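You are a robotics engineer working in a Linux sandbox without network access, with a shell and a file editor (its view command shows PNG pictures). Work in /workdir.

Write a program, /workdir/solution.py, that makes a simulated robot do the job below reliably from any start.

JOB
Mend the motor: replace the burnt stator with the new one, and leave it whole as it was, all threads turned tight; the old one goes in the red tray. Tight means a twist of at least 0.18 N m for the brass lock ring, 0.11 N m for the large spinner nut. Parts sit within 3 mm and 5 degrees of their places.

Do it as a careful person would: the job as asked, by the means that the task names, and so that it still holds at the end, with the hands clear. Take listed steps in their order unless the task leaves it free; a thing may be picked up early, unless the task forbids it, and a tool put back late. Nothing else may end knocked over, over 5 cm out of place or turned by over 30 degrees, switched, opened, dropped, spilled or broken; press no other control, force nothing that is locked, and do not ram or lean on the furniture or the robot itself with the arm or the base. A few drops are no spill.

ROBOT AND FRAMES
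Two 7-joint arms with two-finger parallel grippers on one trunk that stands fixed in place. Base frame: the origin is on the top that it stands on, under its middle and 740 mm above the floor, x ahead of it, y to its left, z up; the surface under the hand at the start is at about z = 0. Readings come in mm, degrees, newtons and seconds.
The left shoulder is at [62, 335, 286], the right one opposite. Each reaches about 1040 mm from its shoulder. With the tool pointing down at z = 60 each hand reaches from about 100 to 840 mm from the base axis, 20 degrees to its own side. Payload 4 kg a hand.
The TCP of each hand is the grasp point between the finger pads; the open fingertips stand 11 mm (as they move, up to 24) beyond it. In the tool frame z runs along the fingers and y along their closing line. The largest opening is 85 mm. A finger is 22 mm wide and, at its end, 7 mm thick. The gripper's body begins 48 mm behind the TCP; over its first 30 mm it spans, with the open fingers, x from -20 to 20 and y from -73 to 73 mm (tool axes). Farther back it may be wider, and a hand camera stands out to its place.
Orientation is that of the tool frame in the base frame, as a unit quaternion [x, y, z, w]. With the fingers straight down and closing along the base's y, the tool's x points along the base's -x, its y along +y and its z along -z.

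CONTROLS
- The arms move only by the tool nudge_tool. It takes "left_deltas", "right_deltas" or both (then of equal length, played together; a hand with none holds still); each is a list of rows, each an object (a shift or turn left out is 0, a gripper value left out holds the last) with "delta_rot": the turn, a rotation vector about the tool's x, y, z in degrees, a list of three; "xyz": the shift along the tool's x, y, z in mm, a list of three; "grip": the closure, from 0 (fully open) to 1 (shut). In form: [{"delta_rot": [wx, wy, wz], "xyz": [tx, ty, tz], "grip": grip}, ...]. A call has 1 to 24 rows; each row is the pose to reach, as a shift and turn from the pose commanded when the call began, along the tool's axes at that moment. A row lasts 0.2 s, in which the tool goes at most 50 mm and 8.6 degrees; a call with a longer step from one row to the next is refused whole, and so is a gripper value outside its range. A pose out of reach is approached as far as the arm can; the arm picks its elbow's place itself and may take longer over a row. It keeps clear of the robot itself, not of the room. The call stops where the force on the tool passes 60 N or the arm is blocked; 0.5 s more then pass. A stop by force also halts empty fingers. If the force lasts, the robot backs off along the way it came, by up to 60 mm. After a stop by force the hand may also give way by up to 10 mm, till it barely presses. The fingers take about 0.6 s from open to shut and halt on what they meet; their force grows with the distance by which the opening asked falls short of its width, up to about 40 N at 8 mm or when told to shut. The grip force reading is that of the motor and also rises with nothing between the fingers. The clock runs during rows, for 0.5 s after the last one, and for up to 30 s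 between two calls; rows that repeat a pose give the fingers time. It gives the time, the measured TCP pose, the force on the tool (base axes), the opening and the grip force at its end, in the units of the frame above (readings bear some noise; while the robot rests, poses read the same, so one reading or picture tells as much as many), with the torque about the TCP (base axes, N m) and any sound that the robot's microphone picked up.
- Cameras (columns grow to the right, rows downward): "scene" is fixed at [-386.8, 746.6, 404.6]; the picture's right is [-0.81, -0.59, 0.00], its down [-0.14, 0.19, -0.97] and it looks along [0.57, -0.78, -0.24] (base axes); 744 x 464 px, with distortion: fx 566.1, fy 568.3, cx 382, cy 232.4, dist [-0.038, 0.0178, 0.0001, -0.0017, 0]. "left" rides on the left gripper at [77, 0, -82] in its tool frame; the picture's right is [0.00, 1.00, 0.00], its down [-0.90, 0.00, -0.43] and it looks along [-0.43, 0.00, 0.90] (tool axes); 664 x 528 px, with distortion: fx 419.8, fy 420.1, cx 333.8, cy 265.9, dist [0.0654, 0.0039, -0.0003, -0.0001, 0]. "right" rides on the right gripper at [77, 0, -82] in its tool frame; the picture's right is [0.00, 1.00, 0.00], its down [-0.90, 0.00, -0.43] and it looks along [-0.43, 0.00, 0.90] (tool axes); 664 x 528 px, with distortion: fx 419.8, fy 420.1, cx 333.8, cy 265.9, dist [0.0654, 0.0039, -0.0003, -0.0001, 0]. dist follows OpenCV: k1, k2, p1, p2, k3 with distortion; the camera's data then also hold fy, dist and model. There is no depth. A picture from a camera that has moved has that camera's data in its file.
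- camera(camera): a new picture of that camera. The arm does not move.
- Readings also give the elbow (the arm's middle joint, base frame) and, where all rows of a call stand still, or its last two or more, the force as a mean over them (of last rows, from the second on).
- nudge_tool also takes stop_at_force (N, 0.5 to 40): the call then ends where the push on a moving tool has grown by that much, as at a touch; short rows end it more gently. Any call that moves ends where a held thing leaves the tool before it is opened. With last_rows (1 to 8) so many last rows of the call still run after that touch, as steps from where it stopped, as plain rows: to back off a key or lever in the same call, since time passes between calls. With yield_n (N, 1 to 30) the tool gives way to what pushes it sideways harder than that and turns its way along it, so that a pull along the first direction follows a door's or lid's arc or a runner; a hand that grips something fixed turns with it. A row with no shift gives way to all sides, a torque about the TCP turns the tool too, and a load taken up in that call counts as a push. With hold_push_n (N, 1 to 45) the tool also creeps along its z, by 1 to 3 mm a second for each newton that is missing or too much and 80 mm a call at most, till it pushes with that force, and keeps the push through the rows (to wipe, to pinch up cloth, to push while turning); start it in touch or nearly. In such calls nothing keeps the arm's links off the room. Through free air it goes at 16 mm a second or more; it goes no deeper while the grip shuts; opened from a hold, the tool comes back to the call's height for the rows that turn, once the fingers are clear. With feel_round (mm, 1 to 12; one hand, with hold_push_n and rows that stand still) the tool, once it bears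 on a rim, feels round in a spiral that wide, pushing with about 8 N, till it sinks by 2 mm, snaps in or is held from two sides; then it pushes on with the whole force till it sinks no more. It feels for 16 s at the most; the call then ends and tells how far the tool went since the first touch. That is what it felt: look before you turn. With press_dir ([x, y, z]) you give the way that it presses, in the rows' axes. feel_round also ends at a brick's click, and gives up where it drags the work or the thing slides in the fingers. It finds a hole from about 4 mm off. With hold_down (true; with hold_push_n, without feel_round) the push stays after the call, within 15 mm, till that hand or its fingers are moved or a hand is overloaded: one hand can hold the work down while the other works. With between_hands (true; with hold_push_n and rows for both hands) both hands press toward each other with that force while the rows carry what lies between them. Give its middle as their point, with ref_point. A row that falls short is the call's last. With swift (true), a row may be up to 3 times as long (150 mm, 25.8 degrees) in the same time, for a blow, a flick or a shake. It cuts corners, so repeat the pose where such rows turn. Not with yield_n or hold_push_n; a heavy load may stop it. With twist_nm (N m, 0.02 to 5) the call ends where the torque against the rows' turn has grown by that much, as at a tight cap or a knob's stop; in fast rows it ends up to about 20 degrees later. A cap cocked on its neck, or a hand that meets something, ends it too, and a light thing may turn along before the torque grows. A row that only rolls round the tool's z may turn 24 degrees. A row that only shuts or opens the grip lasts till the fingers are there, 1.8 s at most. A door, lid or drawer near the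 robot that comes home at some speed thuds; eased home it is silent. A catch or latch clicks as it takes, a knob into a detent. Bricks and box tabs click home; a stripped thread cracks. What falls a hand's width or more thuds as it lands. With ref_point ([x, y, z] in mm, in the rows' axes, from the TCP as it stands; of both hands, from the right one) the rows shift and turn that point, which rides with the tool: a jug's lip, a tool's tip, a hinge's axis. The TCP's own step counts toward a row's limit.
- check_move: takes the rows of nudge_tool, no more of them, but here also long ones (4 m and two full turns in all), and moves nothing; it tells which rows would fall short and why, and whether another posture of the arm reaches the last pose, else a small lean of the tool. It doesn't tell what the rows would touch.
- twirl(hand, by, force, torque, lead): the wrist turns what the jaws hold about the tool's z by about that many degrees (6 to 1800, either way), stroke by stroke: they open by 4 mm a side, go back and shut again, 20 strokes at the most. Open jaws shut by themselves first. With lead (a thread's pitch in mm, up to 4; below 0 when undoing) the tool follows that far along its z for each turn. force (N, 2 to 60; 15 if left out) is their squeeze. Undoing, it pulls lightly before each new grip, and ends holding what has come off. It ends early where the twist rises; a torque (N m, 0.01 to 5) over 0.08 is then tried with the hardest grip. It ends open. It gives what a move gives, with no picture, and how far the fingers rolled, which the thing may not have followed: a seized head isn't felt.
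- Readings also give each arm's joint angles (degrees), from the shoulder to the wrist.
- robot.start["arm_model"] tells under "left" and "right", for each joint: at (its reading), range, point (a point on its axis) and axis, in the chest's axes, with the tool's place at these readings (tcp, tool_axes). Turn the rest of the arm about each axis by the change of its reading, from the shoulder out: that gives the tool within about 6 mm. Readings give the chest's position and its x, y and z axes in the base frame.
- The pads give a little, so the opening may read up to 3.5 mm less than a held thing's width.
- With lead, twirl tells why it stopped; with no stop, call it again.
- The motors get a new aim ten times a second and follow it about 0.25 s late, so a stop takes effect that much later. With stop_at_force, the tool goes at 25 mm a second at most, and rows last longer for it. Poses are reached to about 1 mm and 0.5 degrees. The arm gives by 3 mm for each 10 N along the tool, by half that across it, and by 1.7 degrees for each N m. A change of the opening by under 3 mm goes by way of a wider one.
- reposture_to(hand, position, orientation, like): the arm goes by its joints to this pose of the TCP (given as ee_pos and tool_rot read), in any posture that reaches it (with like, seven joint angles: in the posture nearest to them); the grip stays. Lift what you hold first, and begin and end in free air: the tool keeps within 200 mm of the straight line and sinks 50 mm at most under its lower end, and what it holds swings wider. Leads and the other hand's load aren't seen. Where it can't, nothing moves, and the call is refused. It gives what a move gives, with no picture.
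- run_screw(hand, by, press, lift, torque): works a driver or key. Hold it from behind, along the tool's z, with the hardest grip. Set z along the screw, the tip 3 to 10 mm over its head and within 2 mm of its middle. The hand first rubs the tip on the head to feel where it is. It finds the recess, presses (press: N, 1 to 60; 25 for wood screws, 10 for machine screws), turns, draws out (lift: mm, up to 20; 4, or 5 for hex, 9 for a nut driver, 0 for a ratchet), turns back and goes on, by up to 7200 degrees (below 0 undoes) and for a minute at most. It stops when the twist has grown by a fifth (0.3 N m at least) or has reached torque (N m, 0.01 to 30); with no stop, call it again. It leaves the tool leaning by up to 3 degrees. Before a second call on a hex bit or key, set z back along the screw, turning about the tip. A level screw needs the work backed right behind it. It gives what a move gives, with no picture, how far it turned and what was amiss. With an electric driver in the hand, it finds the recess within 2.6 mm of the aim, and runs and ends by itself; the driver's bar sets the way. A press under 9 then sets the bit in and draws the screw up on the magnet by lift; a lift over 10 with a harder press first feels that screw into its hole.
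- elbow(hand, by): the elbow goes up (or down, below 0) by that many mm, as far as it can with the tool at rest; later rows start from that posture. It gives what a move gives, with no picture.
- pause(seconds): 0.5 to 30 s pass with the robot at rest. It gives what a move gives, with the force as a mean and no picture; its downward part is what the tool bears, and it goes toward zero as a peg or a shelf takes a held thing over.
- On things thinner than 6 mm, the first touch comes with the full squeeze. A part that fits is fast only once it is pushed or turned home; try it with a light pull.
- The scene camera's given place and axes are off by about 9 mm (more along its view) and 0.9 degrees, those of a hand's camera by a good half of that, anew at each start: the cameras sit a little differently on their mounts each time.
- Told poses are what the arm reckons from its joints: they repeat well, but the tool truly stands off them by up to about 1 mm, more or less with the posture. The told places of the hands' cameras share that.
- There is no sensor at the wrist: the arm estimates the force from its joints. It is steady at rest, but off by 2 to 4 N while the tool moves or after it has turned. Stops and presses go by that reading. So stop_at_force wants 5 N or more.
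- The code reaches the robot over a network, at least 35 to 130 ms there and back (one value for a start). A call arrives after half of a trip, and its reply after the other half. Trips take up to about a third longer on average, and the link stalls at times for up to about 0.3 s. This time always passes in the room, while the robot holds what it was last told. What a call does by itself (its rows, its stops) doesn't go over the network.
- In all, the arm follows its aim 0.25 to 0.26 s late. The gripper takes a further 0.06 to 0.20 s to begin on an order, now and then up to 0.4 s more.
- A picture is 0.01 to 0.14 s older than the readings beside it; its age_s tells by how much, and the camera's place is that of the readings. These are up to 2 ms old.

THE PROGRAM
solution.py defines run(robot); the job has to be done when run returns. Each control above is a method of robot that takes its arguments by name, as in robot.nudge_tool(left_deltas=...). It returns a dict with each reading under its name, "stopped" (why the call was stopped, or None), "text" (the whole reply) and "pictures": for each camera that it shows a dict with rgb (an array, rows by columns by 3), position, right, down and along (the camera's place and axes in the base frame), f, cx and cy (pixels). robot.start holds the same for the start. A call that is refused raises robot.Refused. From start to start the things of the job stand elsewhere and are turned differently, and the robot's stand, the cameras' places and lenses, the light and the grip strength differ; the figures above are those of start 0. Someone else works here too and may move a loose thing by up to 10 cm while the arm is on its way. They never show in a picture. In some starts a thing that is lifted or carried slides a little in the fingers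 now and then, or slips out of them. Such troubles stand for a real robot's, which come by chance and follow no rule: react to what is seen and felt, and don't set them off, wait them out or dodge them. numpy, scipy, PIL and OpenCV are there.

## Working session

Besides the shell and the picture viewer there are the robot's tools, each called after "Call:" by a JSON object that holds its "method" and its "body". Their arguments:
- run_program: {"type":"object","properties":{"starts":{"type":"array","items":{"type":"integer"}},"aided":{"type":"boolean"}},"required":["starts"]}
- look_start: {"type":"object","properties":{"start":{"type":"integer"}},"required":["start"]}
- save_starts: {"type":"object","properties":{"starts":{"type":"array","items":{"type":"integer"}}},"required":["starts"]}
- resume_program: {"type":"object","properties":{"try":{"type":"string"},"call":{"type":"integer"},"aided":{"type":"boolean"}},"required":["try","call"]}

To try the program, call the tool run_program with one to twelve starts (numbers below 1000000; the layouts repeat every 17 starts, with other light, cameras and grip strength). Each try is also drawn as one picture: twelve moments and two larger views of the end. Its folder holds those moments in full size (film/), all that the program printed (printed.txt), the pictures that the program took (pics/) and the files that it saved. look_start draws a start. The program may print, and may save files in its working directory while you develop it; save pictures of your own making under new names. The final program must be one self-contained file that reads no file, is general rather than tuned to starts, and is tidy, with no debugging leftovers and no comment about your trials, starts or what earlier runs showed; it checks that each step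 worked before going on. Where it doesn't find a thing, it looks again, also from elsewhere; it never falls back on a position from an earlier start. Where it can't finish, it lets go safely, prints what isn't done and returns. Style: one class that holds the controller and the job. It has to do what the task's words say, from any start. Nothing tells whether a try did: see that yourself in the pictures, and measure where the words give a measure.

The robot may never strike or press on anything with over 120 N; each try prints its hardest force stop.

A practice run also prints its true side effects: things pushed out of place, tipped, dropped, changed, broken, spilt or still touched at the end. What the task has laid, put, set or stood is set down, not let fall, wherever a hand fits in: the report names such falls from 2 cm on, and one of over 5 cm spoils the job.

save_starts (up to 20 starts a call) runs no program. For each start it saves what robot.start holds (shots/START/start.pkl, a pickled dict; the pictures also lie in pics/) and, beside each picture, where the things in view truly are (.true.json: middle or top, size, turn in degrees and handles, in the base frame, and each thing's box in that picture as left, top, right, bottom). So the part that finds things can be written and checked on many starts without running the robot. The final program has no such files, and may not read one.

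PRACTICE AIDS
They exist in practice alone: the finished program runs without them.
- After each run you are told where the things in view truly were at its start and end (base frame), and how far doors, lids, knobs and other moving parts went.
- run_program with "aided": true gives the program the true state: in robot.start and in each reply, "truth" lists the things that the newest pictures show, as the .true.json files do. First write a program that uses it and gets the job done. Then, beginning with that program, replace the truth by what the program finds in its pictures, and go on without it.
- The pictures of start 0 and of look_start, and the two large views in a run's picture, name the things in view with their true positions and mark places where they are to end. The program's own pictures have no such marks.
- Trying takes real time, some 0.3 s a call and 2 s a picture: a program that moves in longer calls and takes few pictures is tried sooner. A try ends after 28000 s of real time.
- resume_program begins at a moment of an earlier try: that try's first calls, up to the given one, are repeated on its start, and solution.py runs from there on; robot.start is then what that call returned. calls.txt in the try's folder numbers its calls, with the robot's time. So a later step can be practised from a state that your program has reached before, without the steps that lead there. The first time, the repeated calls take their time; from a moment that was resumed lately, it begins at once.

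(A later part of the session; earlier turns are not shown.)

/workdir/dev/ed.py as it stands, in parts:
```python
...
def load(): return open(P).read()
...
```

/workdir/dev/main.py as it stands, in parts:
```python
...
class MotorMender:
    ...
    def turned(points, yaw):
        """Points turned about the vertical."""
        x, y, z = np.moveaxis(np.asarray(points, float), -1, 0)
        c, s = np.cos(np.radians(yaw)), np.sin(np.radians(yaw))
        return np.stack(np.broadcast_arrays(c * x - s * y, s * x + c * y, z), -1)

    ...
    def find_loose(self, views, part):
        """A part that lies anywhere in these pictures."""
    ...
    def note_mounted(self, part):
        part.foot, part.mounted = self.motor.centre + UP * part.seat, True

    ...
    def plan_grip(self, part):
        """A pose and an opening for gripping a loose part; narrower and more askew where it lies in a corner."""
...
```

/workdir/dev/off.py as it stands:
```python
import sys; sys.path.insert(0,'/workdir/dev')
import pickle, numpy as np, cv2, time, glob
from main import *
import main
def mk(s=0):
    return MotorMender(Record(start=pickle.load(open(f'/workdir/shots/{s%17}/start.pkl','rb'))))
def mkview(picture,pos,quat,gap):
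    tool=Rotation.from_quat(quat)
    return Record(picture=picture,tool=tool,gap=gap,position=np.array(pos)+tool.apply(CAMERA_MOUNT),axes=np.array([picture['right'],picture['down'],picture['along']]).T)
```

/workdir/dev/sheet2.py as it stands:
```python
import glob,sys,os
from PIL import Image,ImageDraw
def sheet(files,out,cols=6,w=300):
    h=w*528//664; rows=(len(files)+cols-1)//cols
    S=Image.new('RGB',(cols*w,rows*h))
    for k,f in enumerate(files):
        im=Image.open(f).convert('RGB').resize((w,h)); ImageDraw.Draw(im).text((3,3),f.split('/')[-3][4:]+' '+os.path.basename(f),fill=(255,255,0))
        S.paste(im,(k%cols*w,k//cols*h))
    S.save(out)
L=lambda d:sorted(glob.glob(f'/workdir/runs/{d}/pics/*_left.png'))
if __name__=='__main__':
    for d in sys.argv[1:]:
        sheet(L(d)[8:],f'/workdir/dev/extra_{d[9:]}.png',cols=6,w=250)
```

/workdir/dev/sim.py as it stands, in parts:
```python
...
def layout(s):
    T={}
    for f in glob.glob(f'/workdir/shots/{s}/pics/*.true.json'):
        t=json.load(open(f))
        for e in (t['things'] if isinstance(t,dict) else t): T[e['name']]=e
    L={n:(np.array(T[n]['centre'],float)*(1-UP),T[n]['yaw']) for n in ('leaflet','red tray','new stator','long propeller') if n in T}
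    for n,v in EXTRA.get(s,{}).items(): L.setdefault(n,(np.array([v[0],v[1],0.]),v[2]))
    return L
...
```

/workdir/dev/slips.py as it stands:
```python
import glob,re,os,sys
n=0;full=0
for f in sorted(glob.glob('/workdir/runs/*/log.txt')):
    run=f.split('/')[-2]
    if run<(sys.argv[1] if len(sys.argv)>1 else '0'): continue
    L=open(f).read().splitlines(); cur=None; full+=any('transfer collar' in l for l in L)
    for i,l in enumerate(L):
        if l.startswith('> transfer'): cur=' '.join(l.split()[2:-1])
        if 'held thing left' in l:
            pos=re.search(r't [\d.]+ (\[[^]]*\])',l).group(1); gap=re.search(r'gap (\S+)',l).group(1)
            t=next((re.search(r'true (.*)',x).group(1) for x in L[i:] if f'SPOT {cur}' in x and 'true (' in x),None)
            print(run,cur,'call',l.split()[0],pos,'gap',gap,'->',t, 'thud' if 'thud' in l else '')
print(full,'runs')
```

View /workdir/dev/extra_126.png

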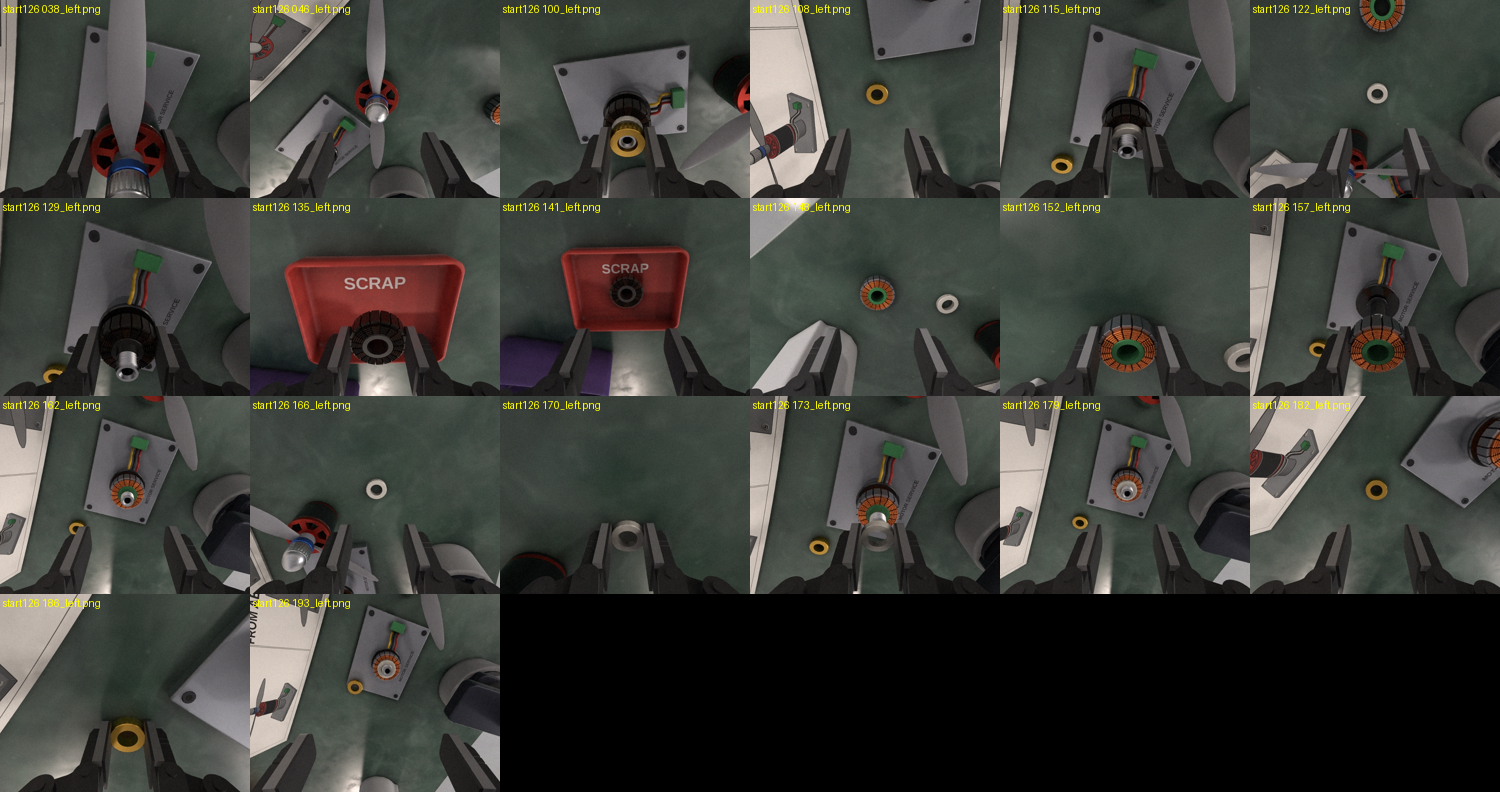

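View /workdir/dev/extra_133.png

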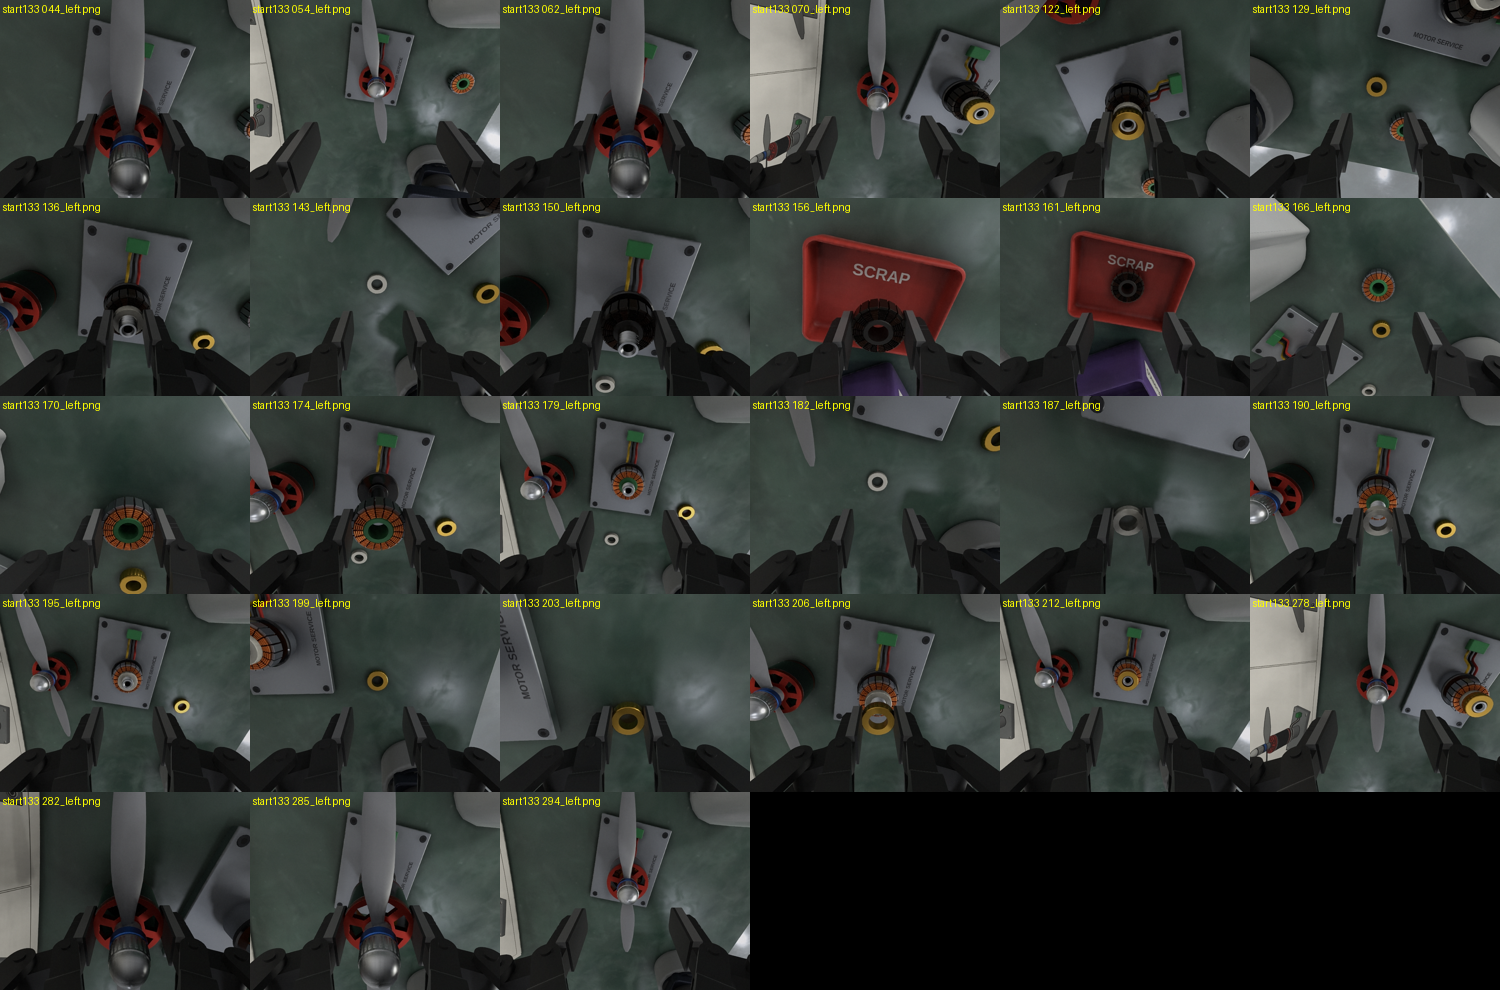

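```bash
cd /workdir; python3 dev/sheet2.py 040_start132 040_start149; cat dev/wrap.py; cat dev/ed.py; sed -n 1,80p dev/sim.py; tail -14 runs/040_start126/calls.txt; cat runs/040_start126/pics/193_left.json; ls dev
```

```text
# ======== practice wrapper ========
import pickle, time, traceback
np.set_printoptions(precision=1, suppress=True, linewidth=250)
class Proxy:
    def __init__(s, r):
        s.r = r; s.start = dict(r.start); s.start.setdefault('arm_model', {'left': {'point': [[60., 330., 0]]}, 'right': {'point': [[60., -330., 0]]}}); s.Refused = r.Refused; s.n = 0; s.f = open('log.txt', 'w'); s.truth = {}; s.hand = 'left'; s.pics = 0
    def say(s, *a): print(*a, file=s.f, flush=True)
    def __getattr__(s, name):
        def call(**kw):
            s.n += 1
            o = getattr(s.r, name)(**kw)
            if name == 'camera':
                s.pics += 1
                t = o.get('truth') or []
                s.truth = {e['name']: e for e in (t['things'] if isinstance(t, dict) else t)}
                s.say(s.n, 'camera pic', s.pics - 1)
                return o
            if name == 'check_move': s.say(s.n, name, o['text'][:200]); return o
            h = s.hand = kw.get('hand') or ('right' if 'right_deltas' in kw else 'left' if 'left_deltas' in kw else s.hand)
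            extra = [ln[:170] for ln in o['text'].split('\n') if ln and not ln.startswith(('left_', 'right_', 'chest', 'clock', 'truth', 'left joints', 'right joints'))]
            ax = Rotation.from_quat(o[h + '_tool_rot']).as_matrix()
            s.say(s.n, name[:5], h[0], len(kw.get(h + '_deltas', [])), {k: v for k, v in kw.items() if 'deltas' not in k and k not in ('position', 'orientation', 'like', 'hand')} or '', 't', o['clock'], o[h + '_ee_pos'], 'az %.1f' % np.degrees(np.arctan2(ax[0, 1], -ax[1, 1])), 'F', o[h + '_contact_force'], 'Tz', o[h + '_torque'][2], 'gap', o[h + '_finger_gap'], 'gf', o[h + '_grip_force'], 'q', np.round(o[h + '_joint angles']).astype(int).tolist(), *extra)
            return o
        return call
TRUE = {'rotor': 'rotor bell', 'lock ring': 'brass lock ring', 'collar': 'white spacer collar'}
class Dev(MotorMender):
    def look(s):
        v = super().look(); v.index = s.robot.pics - 1; v.truth = s.robot.truth
        s.views.append(dict(vars(v), picture={k: x for k, x in v.picture.items() if k != 'rgb'}))
        return v
    def spot(s, view, part, foot, reach, *a, **k):
        r = super().spot(view, part, foot, reach, *a, **k)
        t = next((e for n, e in view.truth.items() if part.name in n and 'centre' in e), None)
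        s.robot.say('   SPOT', part.name, 'pic', view.index, 'exp', np.array(foot), 'reach', round(reach), 'd', None if r is None else (r - foot)[:2], 'true', t and (t['centre'], t['foot_top_z'][0], 'tilt', t['tilt'], 'yaw', t['yaw']))
        s.spots.append((view.index, part.name, np.array(foot), reach, r, t, s.held is part))
        return r
def _trace(name):
    def f(s, *a, **k):
        s.robot.say('>', name, *[getattr(x, 'name', getattr(x, '__name__', '')) for x in a])
        r = getattr(MotorMender, name)(s, *a, **k)
        if r is not None and not isinstance(r, Record): s.robot.say('<', name, r)
        return r
    setattr(Dev, name, f)
for _n in 'transfer pick_loose pick_mounted put_aside put_in_tray put_on_post search slid thread_on ring_twist tighten_ring spin_plan stroke_range calibrate propeller_yaw best_pose withdraw tray_stands search_tray snap_home twist_held tighten_nut tip_over find_askew turn_over upside_down chamfer_shown'.split():
    if hasattr(MotorMender, _n): _trace(_n)
def run(robot):
    d = Dev(Proxy(robot)); d.views = []; d.spots = []; t = time.process_time()
    try: d.run()
    except Exception: print(traceback.format_exc()[-900:])
    print('calls', d.robot.n, 'pics', d.robot.pics, 'cpu %.0f' % (time.process_time() - t))
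    pickle.dump(dict(views=d.views, spots=d.spots, state={k: getattr(d, k, None) for k in ('mount_error', 'white', 'motor', 'leaflet', 'tray', 'first_yaw')}), open('log.pkl', 'wb'))
import re
P='/workdir/dev/main.py'
def load(): return open(P).read()
def sub(old,new,count=1):
    s=load(); assert s.count(old)>=1,('missing',old); assert count!=1 or s.count(old)==1,('many',old)
    open(P,'w').write(s.replace(old,new))
def method(name,new):
    """Replace a whole method (with its decorators) by new text."""
    s=load(); m=re.search(r'(    @\w+\n)?    def %s\(.*?(?=\n    (?:@|def |# ---)|\n\ndef )'%name,s,re.S); assert m,name
    new=new.strip('\n'); open(P,'w').write(s[:m.start()]+(new+'\n' if new else '')+s[m.end()+(0 if new else 1):])
"""Offline planning simulation with perfect perception."""
from off import *
import json
np.set_printoptions(precision=0,suppress=True,linewidth=220)
def layout(s):
    T={}
    for f in glob.glob(f'/workdir/shots/{s}/pics/*.true.json'):
        t=json.load(open(f))
        for e in (t['things'] if isinstance(t,dict) else t): T[e['name']]=e
    L={n:(np.array(T[n]['centre'],float)*(1-UP),T[n]['yaw']) for n in ('leaflet','red tray','new stator','long propeller') if n in T}
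    for n,v in EXTRA.get(s,{}).items(): L.setdefault(n,(np.array([v[0],v[1],0.]),v[2]))
    return L
EXTRA={0:{'new stator':(19,-188,0)},5:{'red tray':(400,200,160)},10:{'new stator':(156,-244,0)},13:{'red tray':(294,279,143)},14:{'red tray':(409,228,148)},15:{'new stator':(41,-183,0),'red tray':(362,287,138)}}
class Fake:
    class Refused(Exception): pass
    def __init__(s,start): s.start=dict(start); s.r=s.start; s.n=0; s.track=[]
    def put(s,h,p,R):
        s.r=dict(s.r); s.r[h+'_ee_pos']=list(p); s.r[h+'_tool_rot']=list(R.as_quat()); s.r['stopped']=None; s.r['text']=''
        s.r[h+'_elbow']=list(s.m.shoulders[h]+[0,0,400]); return s.r
    def reposture_to(s,hand,position,orientation,like): return s.put(hand,position,Rotation.from_quat(orientation))
    def twirl(s,**k): return dict(s.r,stopped='torque asked')
    def nudge_tool(s,**k):
        h='left' if 'left_deltas' in k else 'right'; s.n+=1
        R=Rotation.from_quat(s.r[h+'_tool_rot']); p=np.array(s.r[h+'_ee_pos'])
        for row in k[h+'_deltas']:
            q=p+R.apply(row['xyz']); s.track.append((*q,s.m.held is not None))
        r=s.put(h,q,R*Rotation.from_rotvec(row['delta_rot'],degrees=True))
        g=85*(1-row['grip'])
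        r[h+'_finger_gap']=g if g>0 else s.last
        r['text']='heard: snap'
        return r
class Sim(MotorMender):
    def look(s): return Record(position=s.at[:3])
    def spot(s,view,part,foot,reach): return np.array(foot)
    def propeller_yaw(s,view): return s.rotor.yaw
    def twist_held(s,p,t): return .3
    def tighten_ring(s): s.reach_to_post(s.ring,s.stroke_range()[1]); s.move(s.at+RAISE*85)
    def tray_stands(s,*a): return True
    def reach_down(s,part,pose): s.robot.last=2*part.radius-1; return super().reach_down(part,pose)
    def survey(s):
        L=s.L; s.reposture('right', (150, -650, 400, -100, 0)); s.reposture('left', (350, 280, 400, -80, 0))
        for p in SURVEY: s.look_from(p)
        s.motor=Record(centre=L['long propeller'][0],yaw=0); s.tray=Record(centre=L['red tray'][0],yaw=L['red tray'][1])
        s.leaflet=Record(centre=L['leaflet'][0]+s.turned([-96.5,0,0],L['leaflet'][1]+90),yaw=L['leaflet'][1]+90)
        for part in (s.burnt,s.collar,s.ring,s.rotor): s.note_mounted(part)
        s.rotor.yaw=s.first_yaw=-75.; s.fresh.foot=L['new stator'][0]
        s.bare=(s.cells[...,0]>s.motor.centre[0]-235)&(s.cells[...,0]<s.motor.centre[0]+470)&(s.cells[...,1]>-420)
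        for turn, height in ((0, 240), (-70, 170), (10, 160), (100, 170)): s.look_down(s.motor.centre, height, s.bearing(s.motor.centre) + turn)
        s.robot.track=[]
    def let_go(s,foot):
        n=s.held.name; super().let_go(foot); s.puts.append((n[:4],foot[:2]))
        if n=='collar' and s.snap is None: s.snap=s.relief()[0]
    def best_pose(s,poses,body,purpose,skip=(),**k):
        p=super().best_pose(poses,body,purpose,skip,**k); sl=s.slack(p[None],body,skip)[0]
        if sl<8 or abs(p[4])>1: s.notes.append(f'{purpose}:{sl:.0f}'+(f' tilt {p[4]:.0f}' if abs(p[4])>1 else ''))
        return p
def simulate(arg):
    s,seed=arg
    import io,contextlib
    f=Fake(pickle.load(open(f'/workdir/shots/{s}/start.pkl','rb'))); m=Sim(f); f.m=m; m.L=layout(s); m.puts=[]; m.snap=None; m.notes=[]
    m.random=np.random.default_rng(seed)
    if seed:
        g=np.random.default_rng(seed*100+s)
        for n,sd in (('long propeller',.7),('leaflet',3),('red tray',3),('new stator',1)): m.L[n]=(m.L[n][0]+np.r_[g.normal(size=2)*sd,0],m.L[n][1])
    t=time.process_time(); o=io.StringIO()
    with contextlib.redirect_stdout(o): m.run()
    tr=np.array(f.track); held=tr[:,3]>0
    h=m.snap if m.snap is not None else m.relief()[0]
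    im=np.dstack([np.clip(h,0,255),m.bare*60,(h>0)*150]).astype(np.uint8).copy()
    px=((tr[:,:2]-MAP_CORNER)/MAP_CELL).astype(int)
    for a,b,k in zip(px[:-1],px[1:],held[1:]): cv2.line(im,(int(a[1]),int(a[0])),(int(b[1]),int(b[0])),(0,255,255) if k else (200,200,200),1)
    im=im[50:400,25:525][::-1,::-1].copy(); cv2.putText(im,str(s),(5,25),0,.9,(255,255,255),2)
    line=f"{s} {o.getvalue().splitlines()[-1][:70]} cpu {time.process_time()-t:.0f} n {f.n} zmax {tr[held,2].max() if held.any() else 0:.0f} "+' '.join(f'{n}{p}' for n,p in m.puts[:3])+' '+'; '.join(m.notes)
    return line,im
if __name__=='__main__':
    from multiprocessing import Pool
    cv2.setNumThreads(0)
    seed=int(sys.argv[1]) if len(sys.argv)>1 else 0
    with Pool(2) as P: R=P.map(simulate,[(s,seed) for s in range(17)])
    for l,_ in R: print(l)
149 291.0 s nudge_tool
150 293.0 s nudge_tool
151 293.1 s camera
152 295.1 s nudge_tool
153 297.1 s nudge_tool
154 298.3 s nudge_tool
155 298.4 s camera
156 299.9 s nudge_tool
157 302.9 s nudge_tool
158 304.1 s nudge_tool
159 305.5 s nudge_tool
160 307.0 s nudge_tool
161 307.1 s camera
162 309.3 s nudge_tool
{"position": [194.9, -55.4, 281.3], "right": [-0.9452, -0.3265, -0.0001], "down": [-0.2947, 0.853, 0.4307], "along": [-0.1406, 0.4071, -0.9025], "f": 419.8, "cx": 333.8, "cy": 265.9, "fy": 420.1, "dist": [0.0654, 0.0039, -0.0003, -0.0001, 0], "model": "radial", "age_s": 0.024}cal.pkl
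cover.py
e1.py
e2.py
e3.py
e4.py
e5.py
e6.py
e7.py
e8.py
e9.py
ed.py
extra_105.png
extra_109.png
extra_112.png
extra_124.png
extra_126.png
extra_127.png
extra_131.png
extra_132.png
extra_133.png
extra_149.png
flips.sh
flipset.pkl
flipset2.pkl
geo.py
kin.py
lib.py
main.py
main_v1.py
main_v2.py
main_v3.py
main_v4.py
main_v5.py
mc.py
odd.py
off.py
replay.py
rim.sh
seg.sh
sheet.py
sheet2.py
sim.py
slips.py
sum.sh
t1.py
t10.py
t11.py
t12.py
t13.py
t14.py
t15.py
t16.py
t17.py
t18.py
t19.py
t2.py
t20.py
t21.py
t22.py
t23.py
t24.py
t25.py
t26.py
t3.py
t4.py
t5.py
t6.py
t7.py
t8.py
t9.py
tray_check.png
wrap.py
```

View /workdir/dev/extra_132.png

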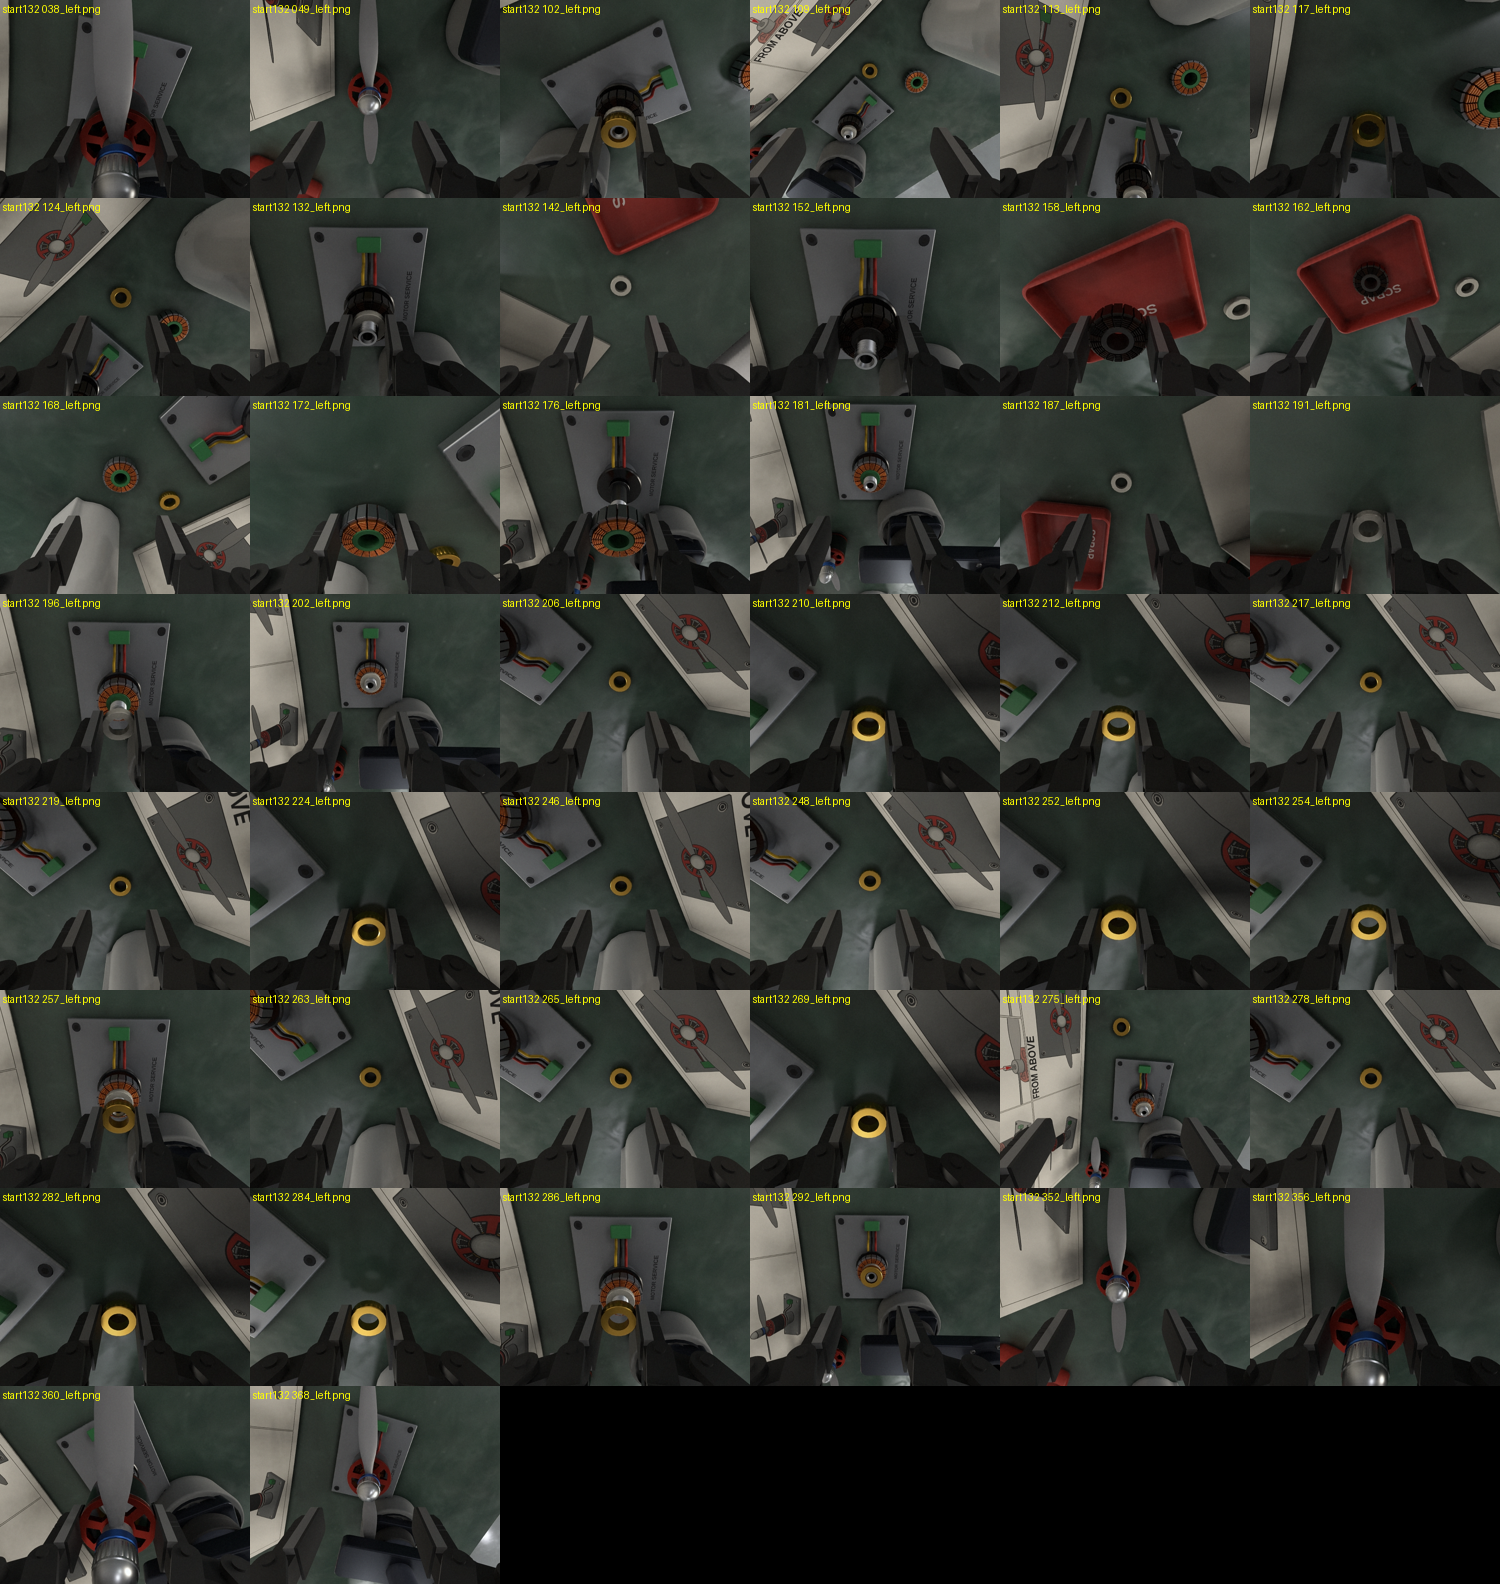

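```bash
cd /workdir/dev; export OMP_NUM_THREADS=1; cp main.py main_v6.py; cat off.py; cat mc.py; cat cover.py; cat e9.py; cat flips.sh; cat rim.sh; head -30 e8.py e7.py e6.py
```

```text
import sys; sys.path.insert(0,'/workdir/dev')
import pickle, numpy as np, cv2, time, glob
from main import *
import main
def mk(s=0):
    return MotorMender(Record(start=pickle.load(open(f'/workdir/shots/{s%17}/start.pkl','rb'))))
def mkview(picture,pos,quat,gap):
    tool=Rotation.from_quat(quat)
    return Record(picture=picture,tool=tool,gap=gap,position=np.array(pos)+tool.apply(CAMERA_MOUNT),axes=np.array([picture['right'],picture['down'],picture['along']]).T)
"""Move the part that is about to be picked, and see whether the planning still gets through."""
from sim import *
import io,contextlib,copy
class S(Sim):
    def transfer(s,part,put):
        if put==s.put_on_post: s.states.append((part.name,[copy.deepcopy(p) for p in s.parts],s.at.copy(),s.axes,dict(s.robot.r),s.rotor_grip))
        return super().transfer(part,put)
def job(s):
    f=Fake(pickle.load(open(f'/workdir/shots/{s}/start.pkl','rb'))); m=S(f); f.m=m; m.L=layout(s); m.puts=[]; m.snap=None; m.notes=[]; m.states=[]
    o=io.StringIO()
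    with contextlib.redirect_stdout(o): m.run()
    out=[f'{s} '+o.getvalue().splitlines()[-1][:60]+' '.join(f'{n}{p}' for n,p in m.puts[:3])+' '+'; '.join(m.notes)]; g=np.random.default_rng(s); tally=[]
    for name,parts,at,axes,r,rg in m.states:
        for k in range(N):
            for p,q in zip(m.parts,parts): vars(p).update(copy.deepcopy(vars(q)))
            m.at,m.axes,f.r,m.rotor_grip,m.held,m.gap=at.copy(),axes,dict(r),rg,None,50
            part=next(p for p in m.parts if p.name==name); h=m.relief([name,'bracket'])[0]; room=ndimage.distance_transform_edt((h==0)&m.bare)*2+2
            for _ in range(500):
                q=part.foot+m.turned([g.uniform(50,100),0,0],g.uniform(0,360)); pts=[q]
                if part is m.rotor: pts=[q+m.turned([a,0,0],part.yaw) for a in (-80,-40,0,40,80)]
                if all(room[tuple(((p[:2]-MAP_CORNER)/2).astype(int))]>part.radius+8 for p in pts): break
            else: continue
            part.foot=q; m.notes=[]
            try:
                if k<FULL: Sim.transfer(m,part,m.put_on_post)
                else:
                    pose,gap=m.plan_grip(part)
                    if abs(pose[4])>11 or gap<m.opening(part): Sim.transfer(m,part,m.put_on_post)
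                tally.append((name,1))
            except RuntimeError as e: out.append(f'   {name} {q[:2]} {e}'); tally.append((name,0))
    return out,tally
N,FULL=10,1
if __name__=='__main__':
    from multiprocessing import Pool
    from collections import Counter
    cv2.setNumThreads(0)
    with Pool(2) as P: R=P.map(job,[int(a) for a in sys.argv[1:]] or range(17),1)
    for o,_ in R: print('\n'.join(o))
    print(sorted(Counter(sum([t for _,t in R],[])).items()))
from sim import *
def job(s):
    f=Fake(pickle.load(open(f'/workdir/shots/{s}/start.pkl','rb'))); m=Sim(f); f.m=m; L=m.L=layout(s)
    m.motor=Record(centre=L['long propeller'][0],yaw=0); m.tray=Record(centre=L['red tray'][0],yaw=L['red tray'][1])
    m.leaflet=Record(centre=L['leaflet'][0]+m.turned([-96.5,0,0],L['leaflet'][1]+90),yaw=L['leaflet'][1]+90)
    m.note_mounted(m.fresh); maps=m.relief(); p=m.collar; p.foot=np.zeros(3)
    sets=[('left',(0,),14),('left',(-10,-20,-30,10,20),14),('left',(0,-10,-20,-30,-40,-50,10,20,30,40),8),('right',(0,-10,-20,-30,-40,10,20,30),8)]
    base=[m.grasp_poses(p,np.arange(-150,151,10),t) for _,t,_ in sets]; bodies=[m.hand_points(25+g) for _,_,g in sets]
    X=np.arange(-100,451,10); Y=np.arange(-400,451,10); im=np.zeros((len(X),len(Y),3),np.uint8)
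    for i,x in enumerate(X):
        for j,y in enumerate(Y):
            foot=m.grounded(np.array([x,y,0.])); c=((foot[:2]-MAP_CORNER)/2).astype(int)
            if maps[3][c[0],c[1]]>foot[2]+.1 and not (maps[3][c[0],c[1]]>100 and abs(y)<40 and x<100 and np.hypot(x,y)>62): im[i,j]=90; continue
            im[i,j]=(0,0,255)
            for k,(h,_,_) in enumerate(sets):
                m.hand=h; b=m.bearing(foot); P=base[k].copy(); P[:,:3]=m.turned(P[:,:3],b)+foot; P[:,3]+=b
                P=P[m.reachable(P)]
                if len(P) and (m.lowest(P,bodies[k],maps,0)<=P[:,2]).any(): im[i,j]=[(0,120,0),(0,200,0),(0,230,230),(255,120,0)][k]; break
    return cv2.resize(im[::-1,::-1],None,fx=5,fy=5,interpolation=cv2.INTER_NEAREST)
if __name__=='__main__':
    m=mk(0); m.collar.foot=np.zeros(3)
    for t in (-30,0,30):
        P=m.grasp_poses(m.collar,[0],[t])[0]; np.set_printoptions(precision=1); print(P,m.frame(P).apply([[11,0,23.8],[-11,0,23.8]])+P[:3])
    from multiprocessing import Pool
    with Pool(2) as P: ims=P.map(job,[0,3,6,13,14,16])
    cv2.imwrite('/workdir/pics/a.png',np.vstack([np.hstack(ims[:3]),np.hstack(ims[3:])]))

_transfer = MotorMender.transfer
def transfer(s, part, put):
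    if put == s.put_on_post and part is not s.rotor:
        _transfer(s, part, s.put_aside)
        part.overturned = True
        s.robot.say('FLIP', part.name)
        if s.pick_loose(part): s.turn_over()
        s.robot.say('FLIPPED', part.name)
        part.foot = None
    return _transfer(s, part, put)
MotorMender.transfer = transfer
for r in "$@"; do echo == $r; grep -A3 "^> upside_down" ../runs/$r/log.txt | grep "SPOT\|^< up" | sed -E "s/.*SPOT (.*) pic.*true (None|.*'tilt', ([0-9]+).*)/\1 tilt \3/; s/< upside_down//" | paste - - | tr '\t\n' ' ;'; echo; grep -c "> turn_over" ../runs/$r/log.txt; grep "out of reach\|left the tool\|hardest" ../runs/$r/log.txt | grep -v " elbow " | sed -E 's/ t [0-9.]+ / /; s/ F \[.*q \[[^]]*\]//' | cut -c1-220; done
#!/bin/bash
for r in "$@"; do echo == $r; awk '/^STAND/{f=1} f' /workdir/runs/$r/log.txt | grep -E "STOOD|FAILED|SPOT (new|lock|collar|burnt)|^> (tip_over|put_)|< find_as" | grep -v -E "reach [0-9]{3} d None" | awk '/^STOOD/{g=1} /^> put_(on|in)/{if(g)print; g=0} g' | sed -E "s/ +SPOT [a-z ]+ pic//; s/'//g; s/\.0\b//g; s/ +/ /g" | cut -c1-150; done
==> e8.py <==

_transfer = MotorMender.transfer
def transfer(s, part, put):
    if put == s.put_on_post and part is not s.rotor:
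        def looks():
            for k in range(2): s.upside_down(); s.travel(s.best_pose(s.carry_poses([part.foot + UP * 30], s.at[3] + np.array([-90, -70, -50, 50, 70, 90, 0])), s.body(), 'x', enough=4, cost=np.array([0, 1, 2, 2, 1, 0, 9]) + s.random.normal(size=7))) if k == 0 else 0
            return s.holding() and s.put_aside()
        def flip():
            s.turn_over(); return True
        for k in range(2):
            _transfer(s, part, looks)
            part.overturned = True
            s.robot.say('FLIP', part.name)
            if s.pick_loose(part): s.turn_over()
            s.robot.say('FLIPPED', part.name)
    return _transfer(s, part, put)
MotorMender.transfer = transfer

==> e7.py <==

_transfer = MotorMender.transfer
def joints(s,poses):
    arm = poses[:, :3] - s.frame(poses).apply(UP) * WRIST_BEHIND_TCP - s.shoulders[s.hand]
    d=np.linalg.norm(arm,axis=1)
    pitch=np.arccos(arm[:,2]/d)+np.arccos(np.clip((d*d+314.4**2-420.8**2)/(2*d*314.4),-1,1))
    F=Rotation.from_euler('ZY',np.c_[np.arctan2(arm[:,1],arm[:,0]),pitch])
    e=(F.inv()*s.frame(poses)).as_euler('ZYZ',degrees=True)
    return np.c_[-e[:,0],e[:,1],s.wrapped(180-e[:,2])]
def rolled(s, part, pose, by):
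    new = pose + [0, 0, 0, 0, by]
    lift = part.height / 2 * abs(np.cos(np.radians(by))) + part.radius * abs(np.sin(np.radians(by)))
    new[..., :3] = part.foot + UP * lift + (s.frame(new) * s.frame(pose).inv()).apply(pose[..., :3] - part.foot - UP * part.height / 2)
    return new
def flip_plan(s, part):
    room = ndimage.distance_transform_edt(s.bare & (s.relief([part.name])[0] == 0))[::12, ::12] * MAP_CELL
    feet = s.cells[::12, ::12]; feet = feet[(room > 45) & (s.span(feet - s.motor.centre) < 450) & (feet[..., 0] > 40)]
    P = []
    for f in feet:
        p = Record(**{**vars(part), 'foot': f}); a = s.grasp_poses(p, s.headings(f, 15), [60], [-9])
        P.append(np.stack([rolled(s, p, a, -b) for b in (0, 30, 60, 90)] + [s.grasp_poses(p, s.headings(f, 15), [-30], [9]), a + 60 * RAISE], 1))
    P = np.array(P); flat = P.reshape(-1, 5); q = joints(s, flat)
    room = np.minimum(s.slack(flat, s.hand_points(s.opening(part)), [part.name]), np.min([100 - abs(q[:, 0]), q[:, 1] - 10, 112 - q[:, 1], 160 - abs(q[:, 2])], 0)).reshape(P.shape[:3]).min(2)
    i, j = np.unravel_index(np.argmax(np.minimum(room, 20) - 0.01 * s.span(feet - s.motor.centre)[:, None]), room.shape)
    return feet[i], P[i, j, 0, 3], room[i, j], (room > 5).any(1).sum(), len(feet)
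def flip(s, part, quarters):
    foot, heading, room, *_ = flip_plan(s, part)
    s.robot.say('FLIP', part.name, foot, heading, room)
    if room < 5: return
    def put():

==> e6.py <==

_transfer = MotorMender.transfer
def stand_up(s, part):
    s.robot.say('STAND', part.name)
    s.find_close(part)
    b = s.bearing(part.foot); H = b + np.r_[np.arange(-120, -59, 5), np.arange(60, 121, 5)]
    pose = s.best_pose(np.vstack([s.grasp_poses(part, H, [t], [o]) for t, o in ((-45, 8), (45, -8))]), s.hand_points(s.opening(part)), 'x', [part.name])
    s.travel(pose + RAISE * 60)
    if not (s.reach_down(part, pose) and s.close_on(part)): s.move(s.at + 60 * RAISE); return
    s.move(s.at + 50 * RAISE)
    room = ndimage.distance_transform_edt(s.bare & (s.relief()[0] == 0))[::8, ::8] * MAP_CELL
    feet = s.cells[::8, ::8]; away = s.span(feet - part.foot); k = (room > 35) & (away < 200) & (feet[..., 0] > 40) & (feet[..., 0] < 300)
    pose = s.setting_pose(feet[k], 0.05 * away[k], 14, 30, [-2 * pose[4]])
    if not s.travel(pose + RAISE * 30): return
    s.feel(pose[2] - 1, 7)
    s.let_go(s.grounded(s.carried(part.foot, pose))); part.foot = None
    s.robot.say('STOOD', part.name)
def transfer(s, part, put):
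    if put == s.put_in_tray: _transfer(s, part, s.put_aside)
    if put != s.put_aside and part is not s.rotor:
        try: stand_up(s, part)
        except RuntimeError as e:
            s.robot.say('FAILED', e)
            if s.held: s.put_aside()
    return _transfer(s, part, put)
MotorMender.transfer = transfer
```

```bash
cd /workdir/dev; export OMP_NUM_THREADS=1; python3 slips.py | cut -c1-170 | tail -60
```

```text
022_start22 burnt stator call 105 [353.8, 176.5, 67.3] gap 0.0 -> ([316.0, 123.0, 9.0], 0.0, 'tilt', 0, 'yaw', -111.0) 
022_start29 burnt stator call 103 [159.5, 0.3, 103.5] gap 0.0 -> ([160.0, 0.0, 48.0], 39.0, 'tilt', 0, 'yaw', -89.0) 
022_start29 burnt stator call 116 [273.8, 184.5, 68.1] gap 0.0 -> ([254.0, 150.0, 9.0], 0.0, 'tilt', 0, 'yaw', -99.0) 
024_start22 new stator call 122 [214.9, -269.2, 47.1] gap 0.0 -> ([213.0, -267.0, 9.0], 0.0, 'tilt', 0, 'yaw', 27.0) 
024_start31 collar call 92 [60.0, -151.7, 46.8] gap 0.0 -> ([89.0, -160.0, 3.0], 0.0, 'tilt', 0, 'yaw', -119.0) 
024_start31 collar call 151 [159.5, -199.0, 107.1] gap 0.0 -> ([85.0, -178.0, 3.0], 0.0, 'tilt', 0, 'yaw', -106.0) 
024_start40 new stator call 145 [109.4, -142.8, 48.8] gap 0.0 -> ([101.0, -175.0, 9.0], 0.0, 'tilt', 0, 'yaw', -138.0) 
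027_start52 burnt stator call 106 [266.6, 130.2, 68.7] gap 0.0 -> ([250.0, 93.0, 9.0], 0.0, 'tilt', 0, 'yaw', -139.0) 
027_start56 lock ring call 79 [95.0, -134.2, 62.9] gap 0.0 -> ([121.0, -124.0, 22.0], 5.0, 'tilt', 90, 'yaw', -22.0) 
028_start56 new stator call 122 [160.1, -99.4, 105.1] gap 0.0 -> ([238.0, -124.0, 9.0], 0.0, 'tilt', 180, 'yaw', 160.0) 
030_start3 collar call 245 [251.2, -91.1, 41.4] gap 0.0 -> ([270.0, -65.0, 12.0], -5.0, 'tilt', 90, 'yaw', -60.0) 
031_start9 burnt stator call 143 [172.8, -225.2, 60.8] gap 0.0 -> None 
032_start4 collar call 314 [220.1, -123.3, 62.8] gap 0.0 -> ([229.0, -119.0, 3.0], 0.0, 'tilt', 0, 'yaw', 38.0) 
032_start9 lock ring call 298 [107.6, -144.3, 54.2] gap 0.0 -> ([108.0, -140.0, 5.0], 0.0, 'tilt', 0, 'yaw', -165.0) 
033_start10 burnt stator call 124 [282.2, 84.2, 75.6] gap 0.0 -> ([278.0, 73.0, 9.0], 0.0, 'tilt', 0, 'yaw', -5.0) 
033_start10 lock ring call 289 [69.5, -152.0, 48.5] gap 0.0 -> ([126.0, -180.0, 5.0], 0.0, 'tilt', 180, 'yaw', 159.0) 
034_start62 collar call 164 [101.6, -151.0, 47.2] gap 0.0 -> ([102.0, -150.0, 3.0], 0.0, 'tilt', 0, 'yaw', -103.0) 
034_start63 burnt stator call 107 [344.1, 341.4, 70.4] gap 0.0 -> ([314.0, 293.0, 9.0], 0.0, 'tilt', 0, 'yaw', -107.0) 
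034_start72 lock ring call 153 [165.8, -117.9, 54.3] gap 0.0 -> ([167.0, -118.0, 5.0], 0.0, 'tilt', 0, 'yaw', -54.0) 
034_start73 new stator call 126 [165.0, -117.8, 102.3] gap 0.0 -> ([168.0, -187.0, 20.0], -8.0, 'tilt', 90, 'yaw', -26.0) 
034_start73 new stator call 223 [150.9, -202.9, 46.5] gap 0.0 -> ([150.0, -202.0, 9.0], 0.0, 'tilt', 0, 'yaw', 43.0) 
036_start22 new stator call 140 [276.4, -145.3, 134.9] gap 0.0 -> ([263.0, -158.0, 9.0], 0.0, 'tilt', 0, 'yaw', 69.0) 
036_start22 new stator call 156 [133.0, -230.6, 45.0] gap 0.0 -> ([177.0, -207.0, 9.0], 0.0, 'tilt', 0, 'yaw', -174.0) 
036_start26 new stator call 166 [210.8, 67.3, 46.2] gap 0.0 -> ([215.0, 72.0, 9.0], 0.0, 'tilt', 0, 'yaw', 37.0) 
036_start40 new stator call 255 [109.7, -49.9, 105.8] gap 0.0 -> ([103.0, -121.0, 20.0], -6.0, 'tilt', 46, 'yaw', 139.0) 
036_start52 collar call 247 [161.8, -199.1, 46.9] gap 0.0 -> ([164.0, -192.0, 3.0], 0.0, 'tilt', 180, 'yaw', -51.0) 
122 runs
```

```bash
cd /workdir/dev; export OMP_NUM_THREADS=1; cat > t27.py <<'E'
from sim import *
from PIL import Image
p=json.load(open('/workdir/runs/040_start126/pics/193_left.json')); p['rgb']=np.array(Image.open('/workdir/runs/040_start126/pics/193_left.png').convert('RGB'))
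m=mk(7); L=layout(7)
m.motor=Record(centre=np.array([160.,0,0]),yaw=0); m.tray=Record(centre=L['red tray'][0],yaw=L['red tray'][1])
m.leaflet=Record(centre=L['leaflet'][0]+m.turned([-96.5,0,0],L['leaflet'][1]+90),yaw=L['leaflet'][1]+90)
m.note_mounted(m.fresh); m.note_mounted(m.collar); m.rotor.foot=np.array([166.,-118,0]); m.rotor.yaw=-45
A=np.array([p['right'],p['down'],p['along']]).T
tool=Rotation.from_matrix(A@np.array([[0,1,0],[-.9,0,-.43],[-.43,0,.9]]))
v=Record(picture=p,tool=tool,gap=85,position=np.array(p['position']),axes=A); m.at=np.array([170,17,200,-70,0.])
np.set_printoptions(precision=1)
f=m.find_loose([v],m.ring); print('found',f)
for foot in (f,[194,65.4,0],[194,67,0],[194,69,0],[194,71,0],[194,73,0],[194,61,10]):
    m.ring.foot=np.array(foot,float)
    try: print(foot,m.plan_grip(m.ring))
    except RuntimeError as e: print(foot,e)
E
python3 t27.py
```

```text
found [193.8  68.2   0. ]
[193.8  68.2   0. ] there is no room to grip the lock ring
[194, 65.4, 0] there is no room to grip the lock ring
[194, 67, 0] there is no room to grip the lock ring
[194, 69, 0] there is no room to grip the lock ring
[194, 71, 0] (array([194.4,  79. ,  24.8, -92.7,   0. ]), 34)
[194, 73, 0] (array([194.3,  81. ,  24.8, -92.5,   0. ]), 34)
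[194, 61, 10] (array([194. ,  61. ,  34.8, -73.5,   0. ]), 40)
```

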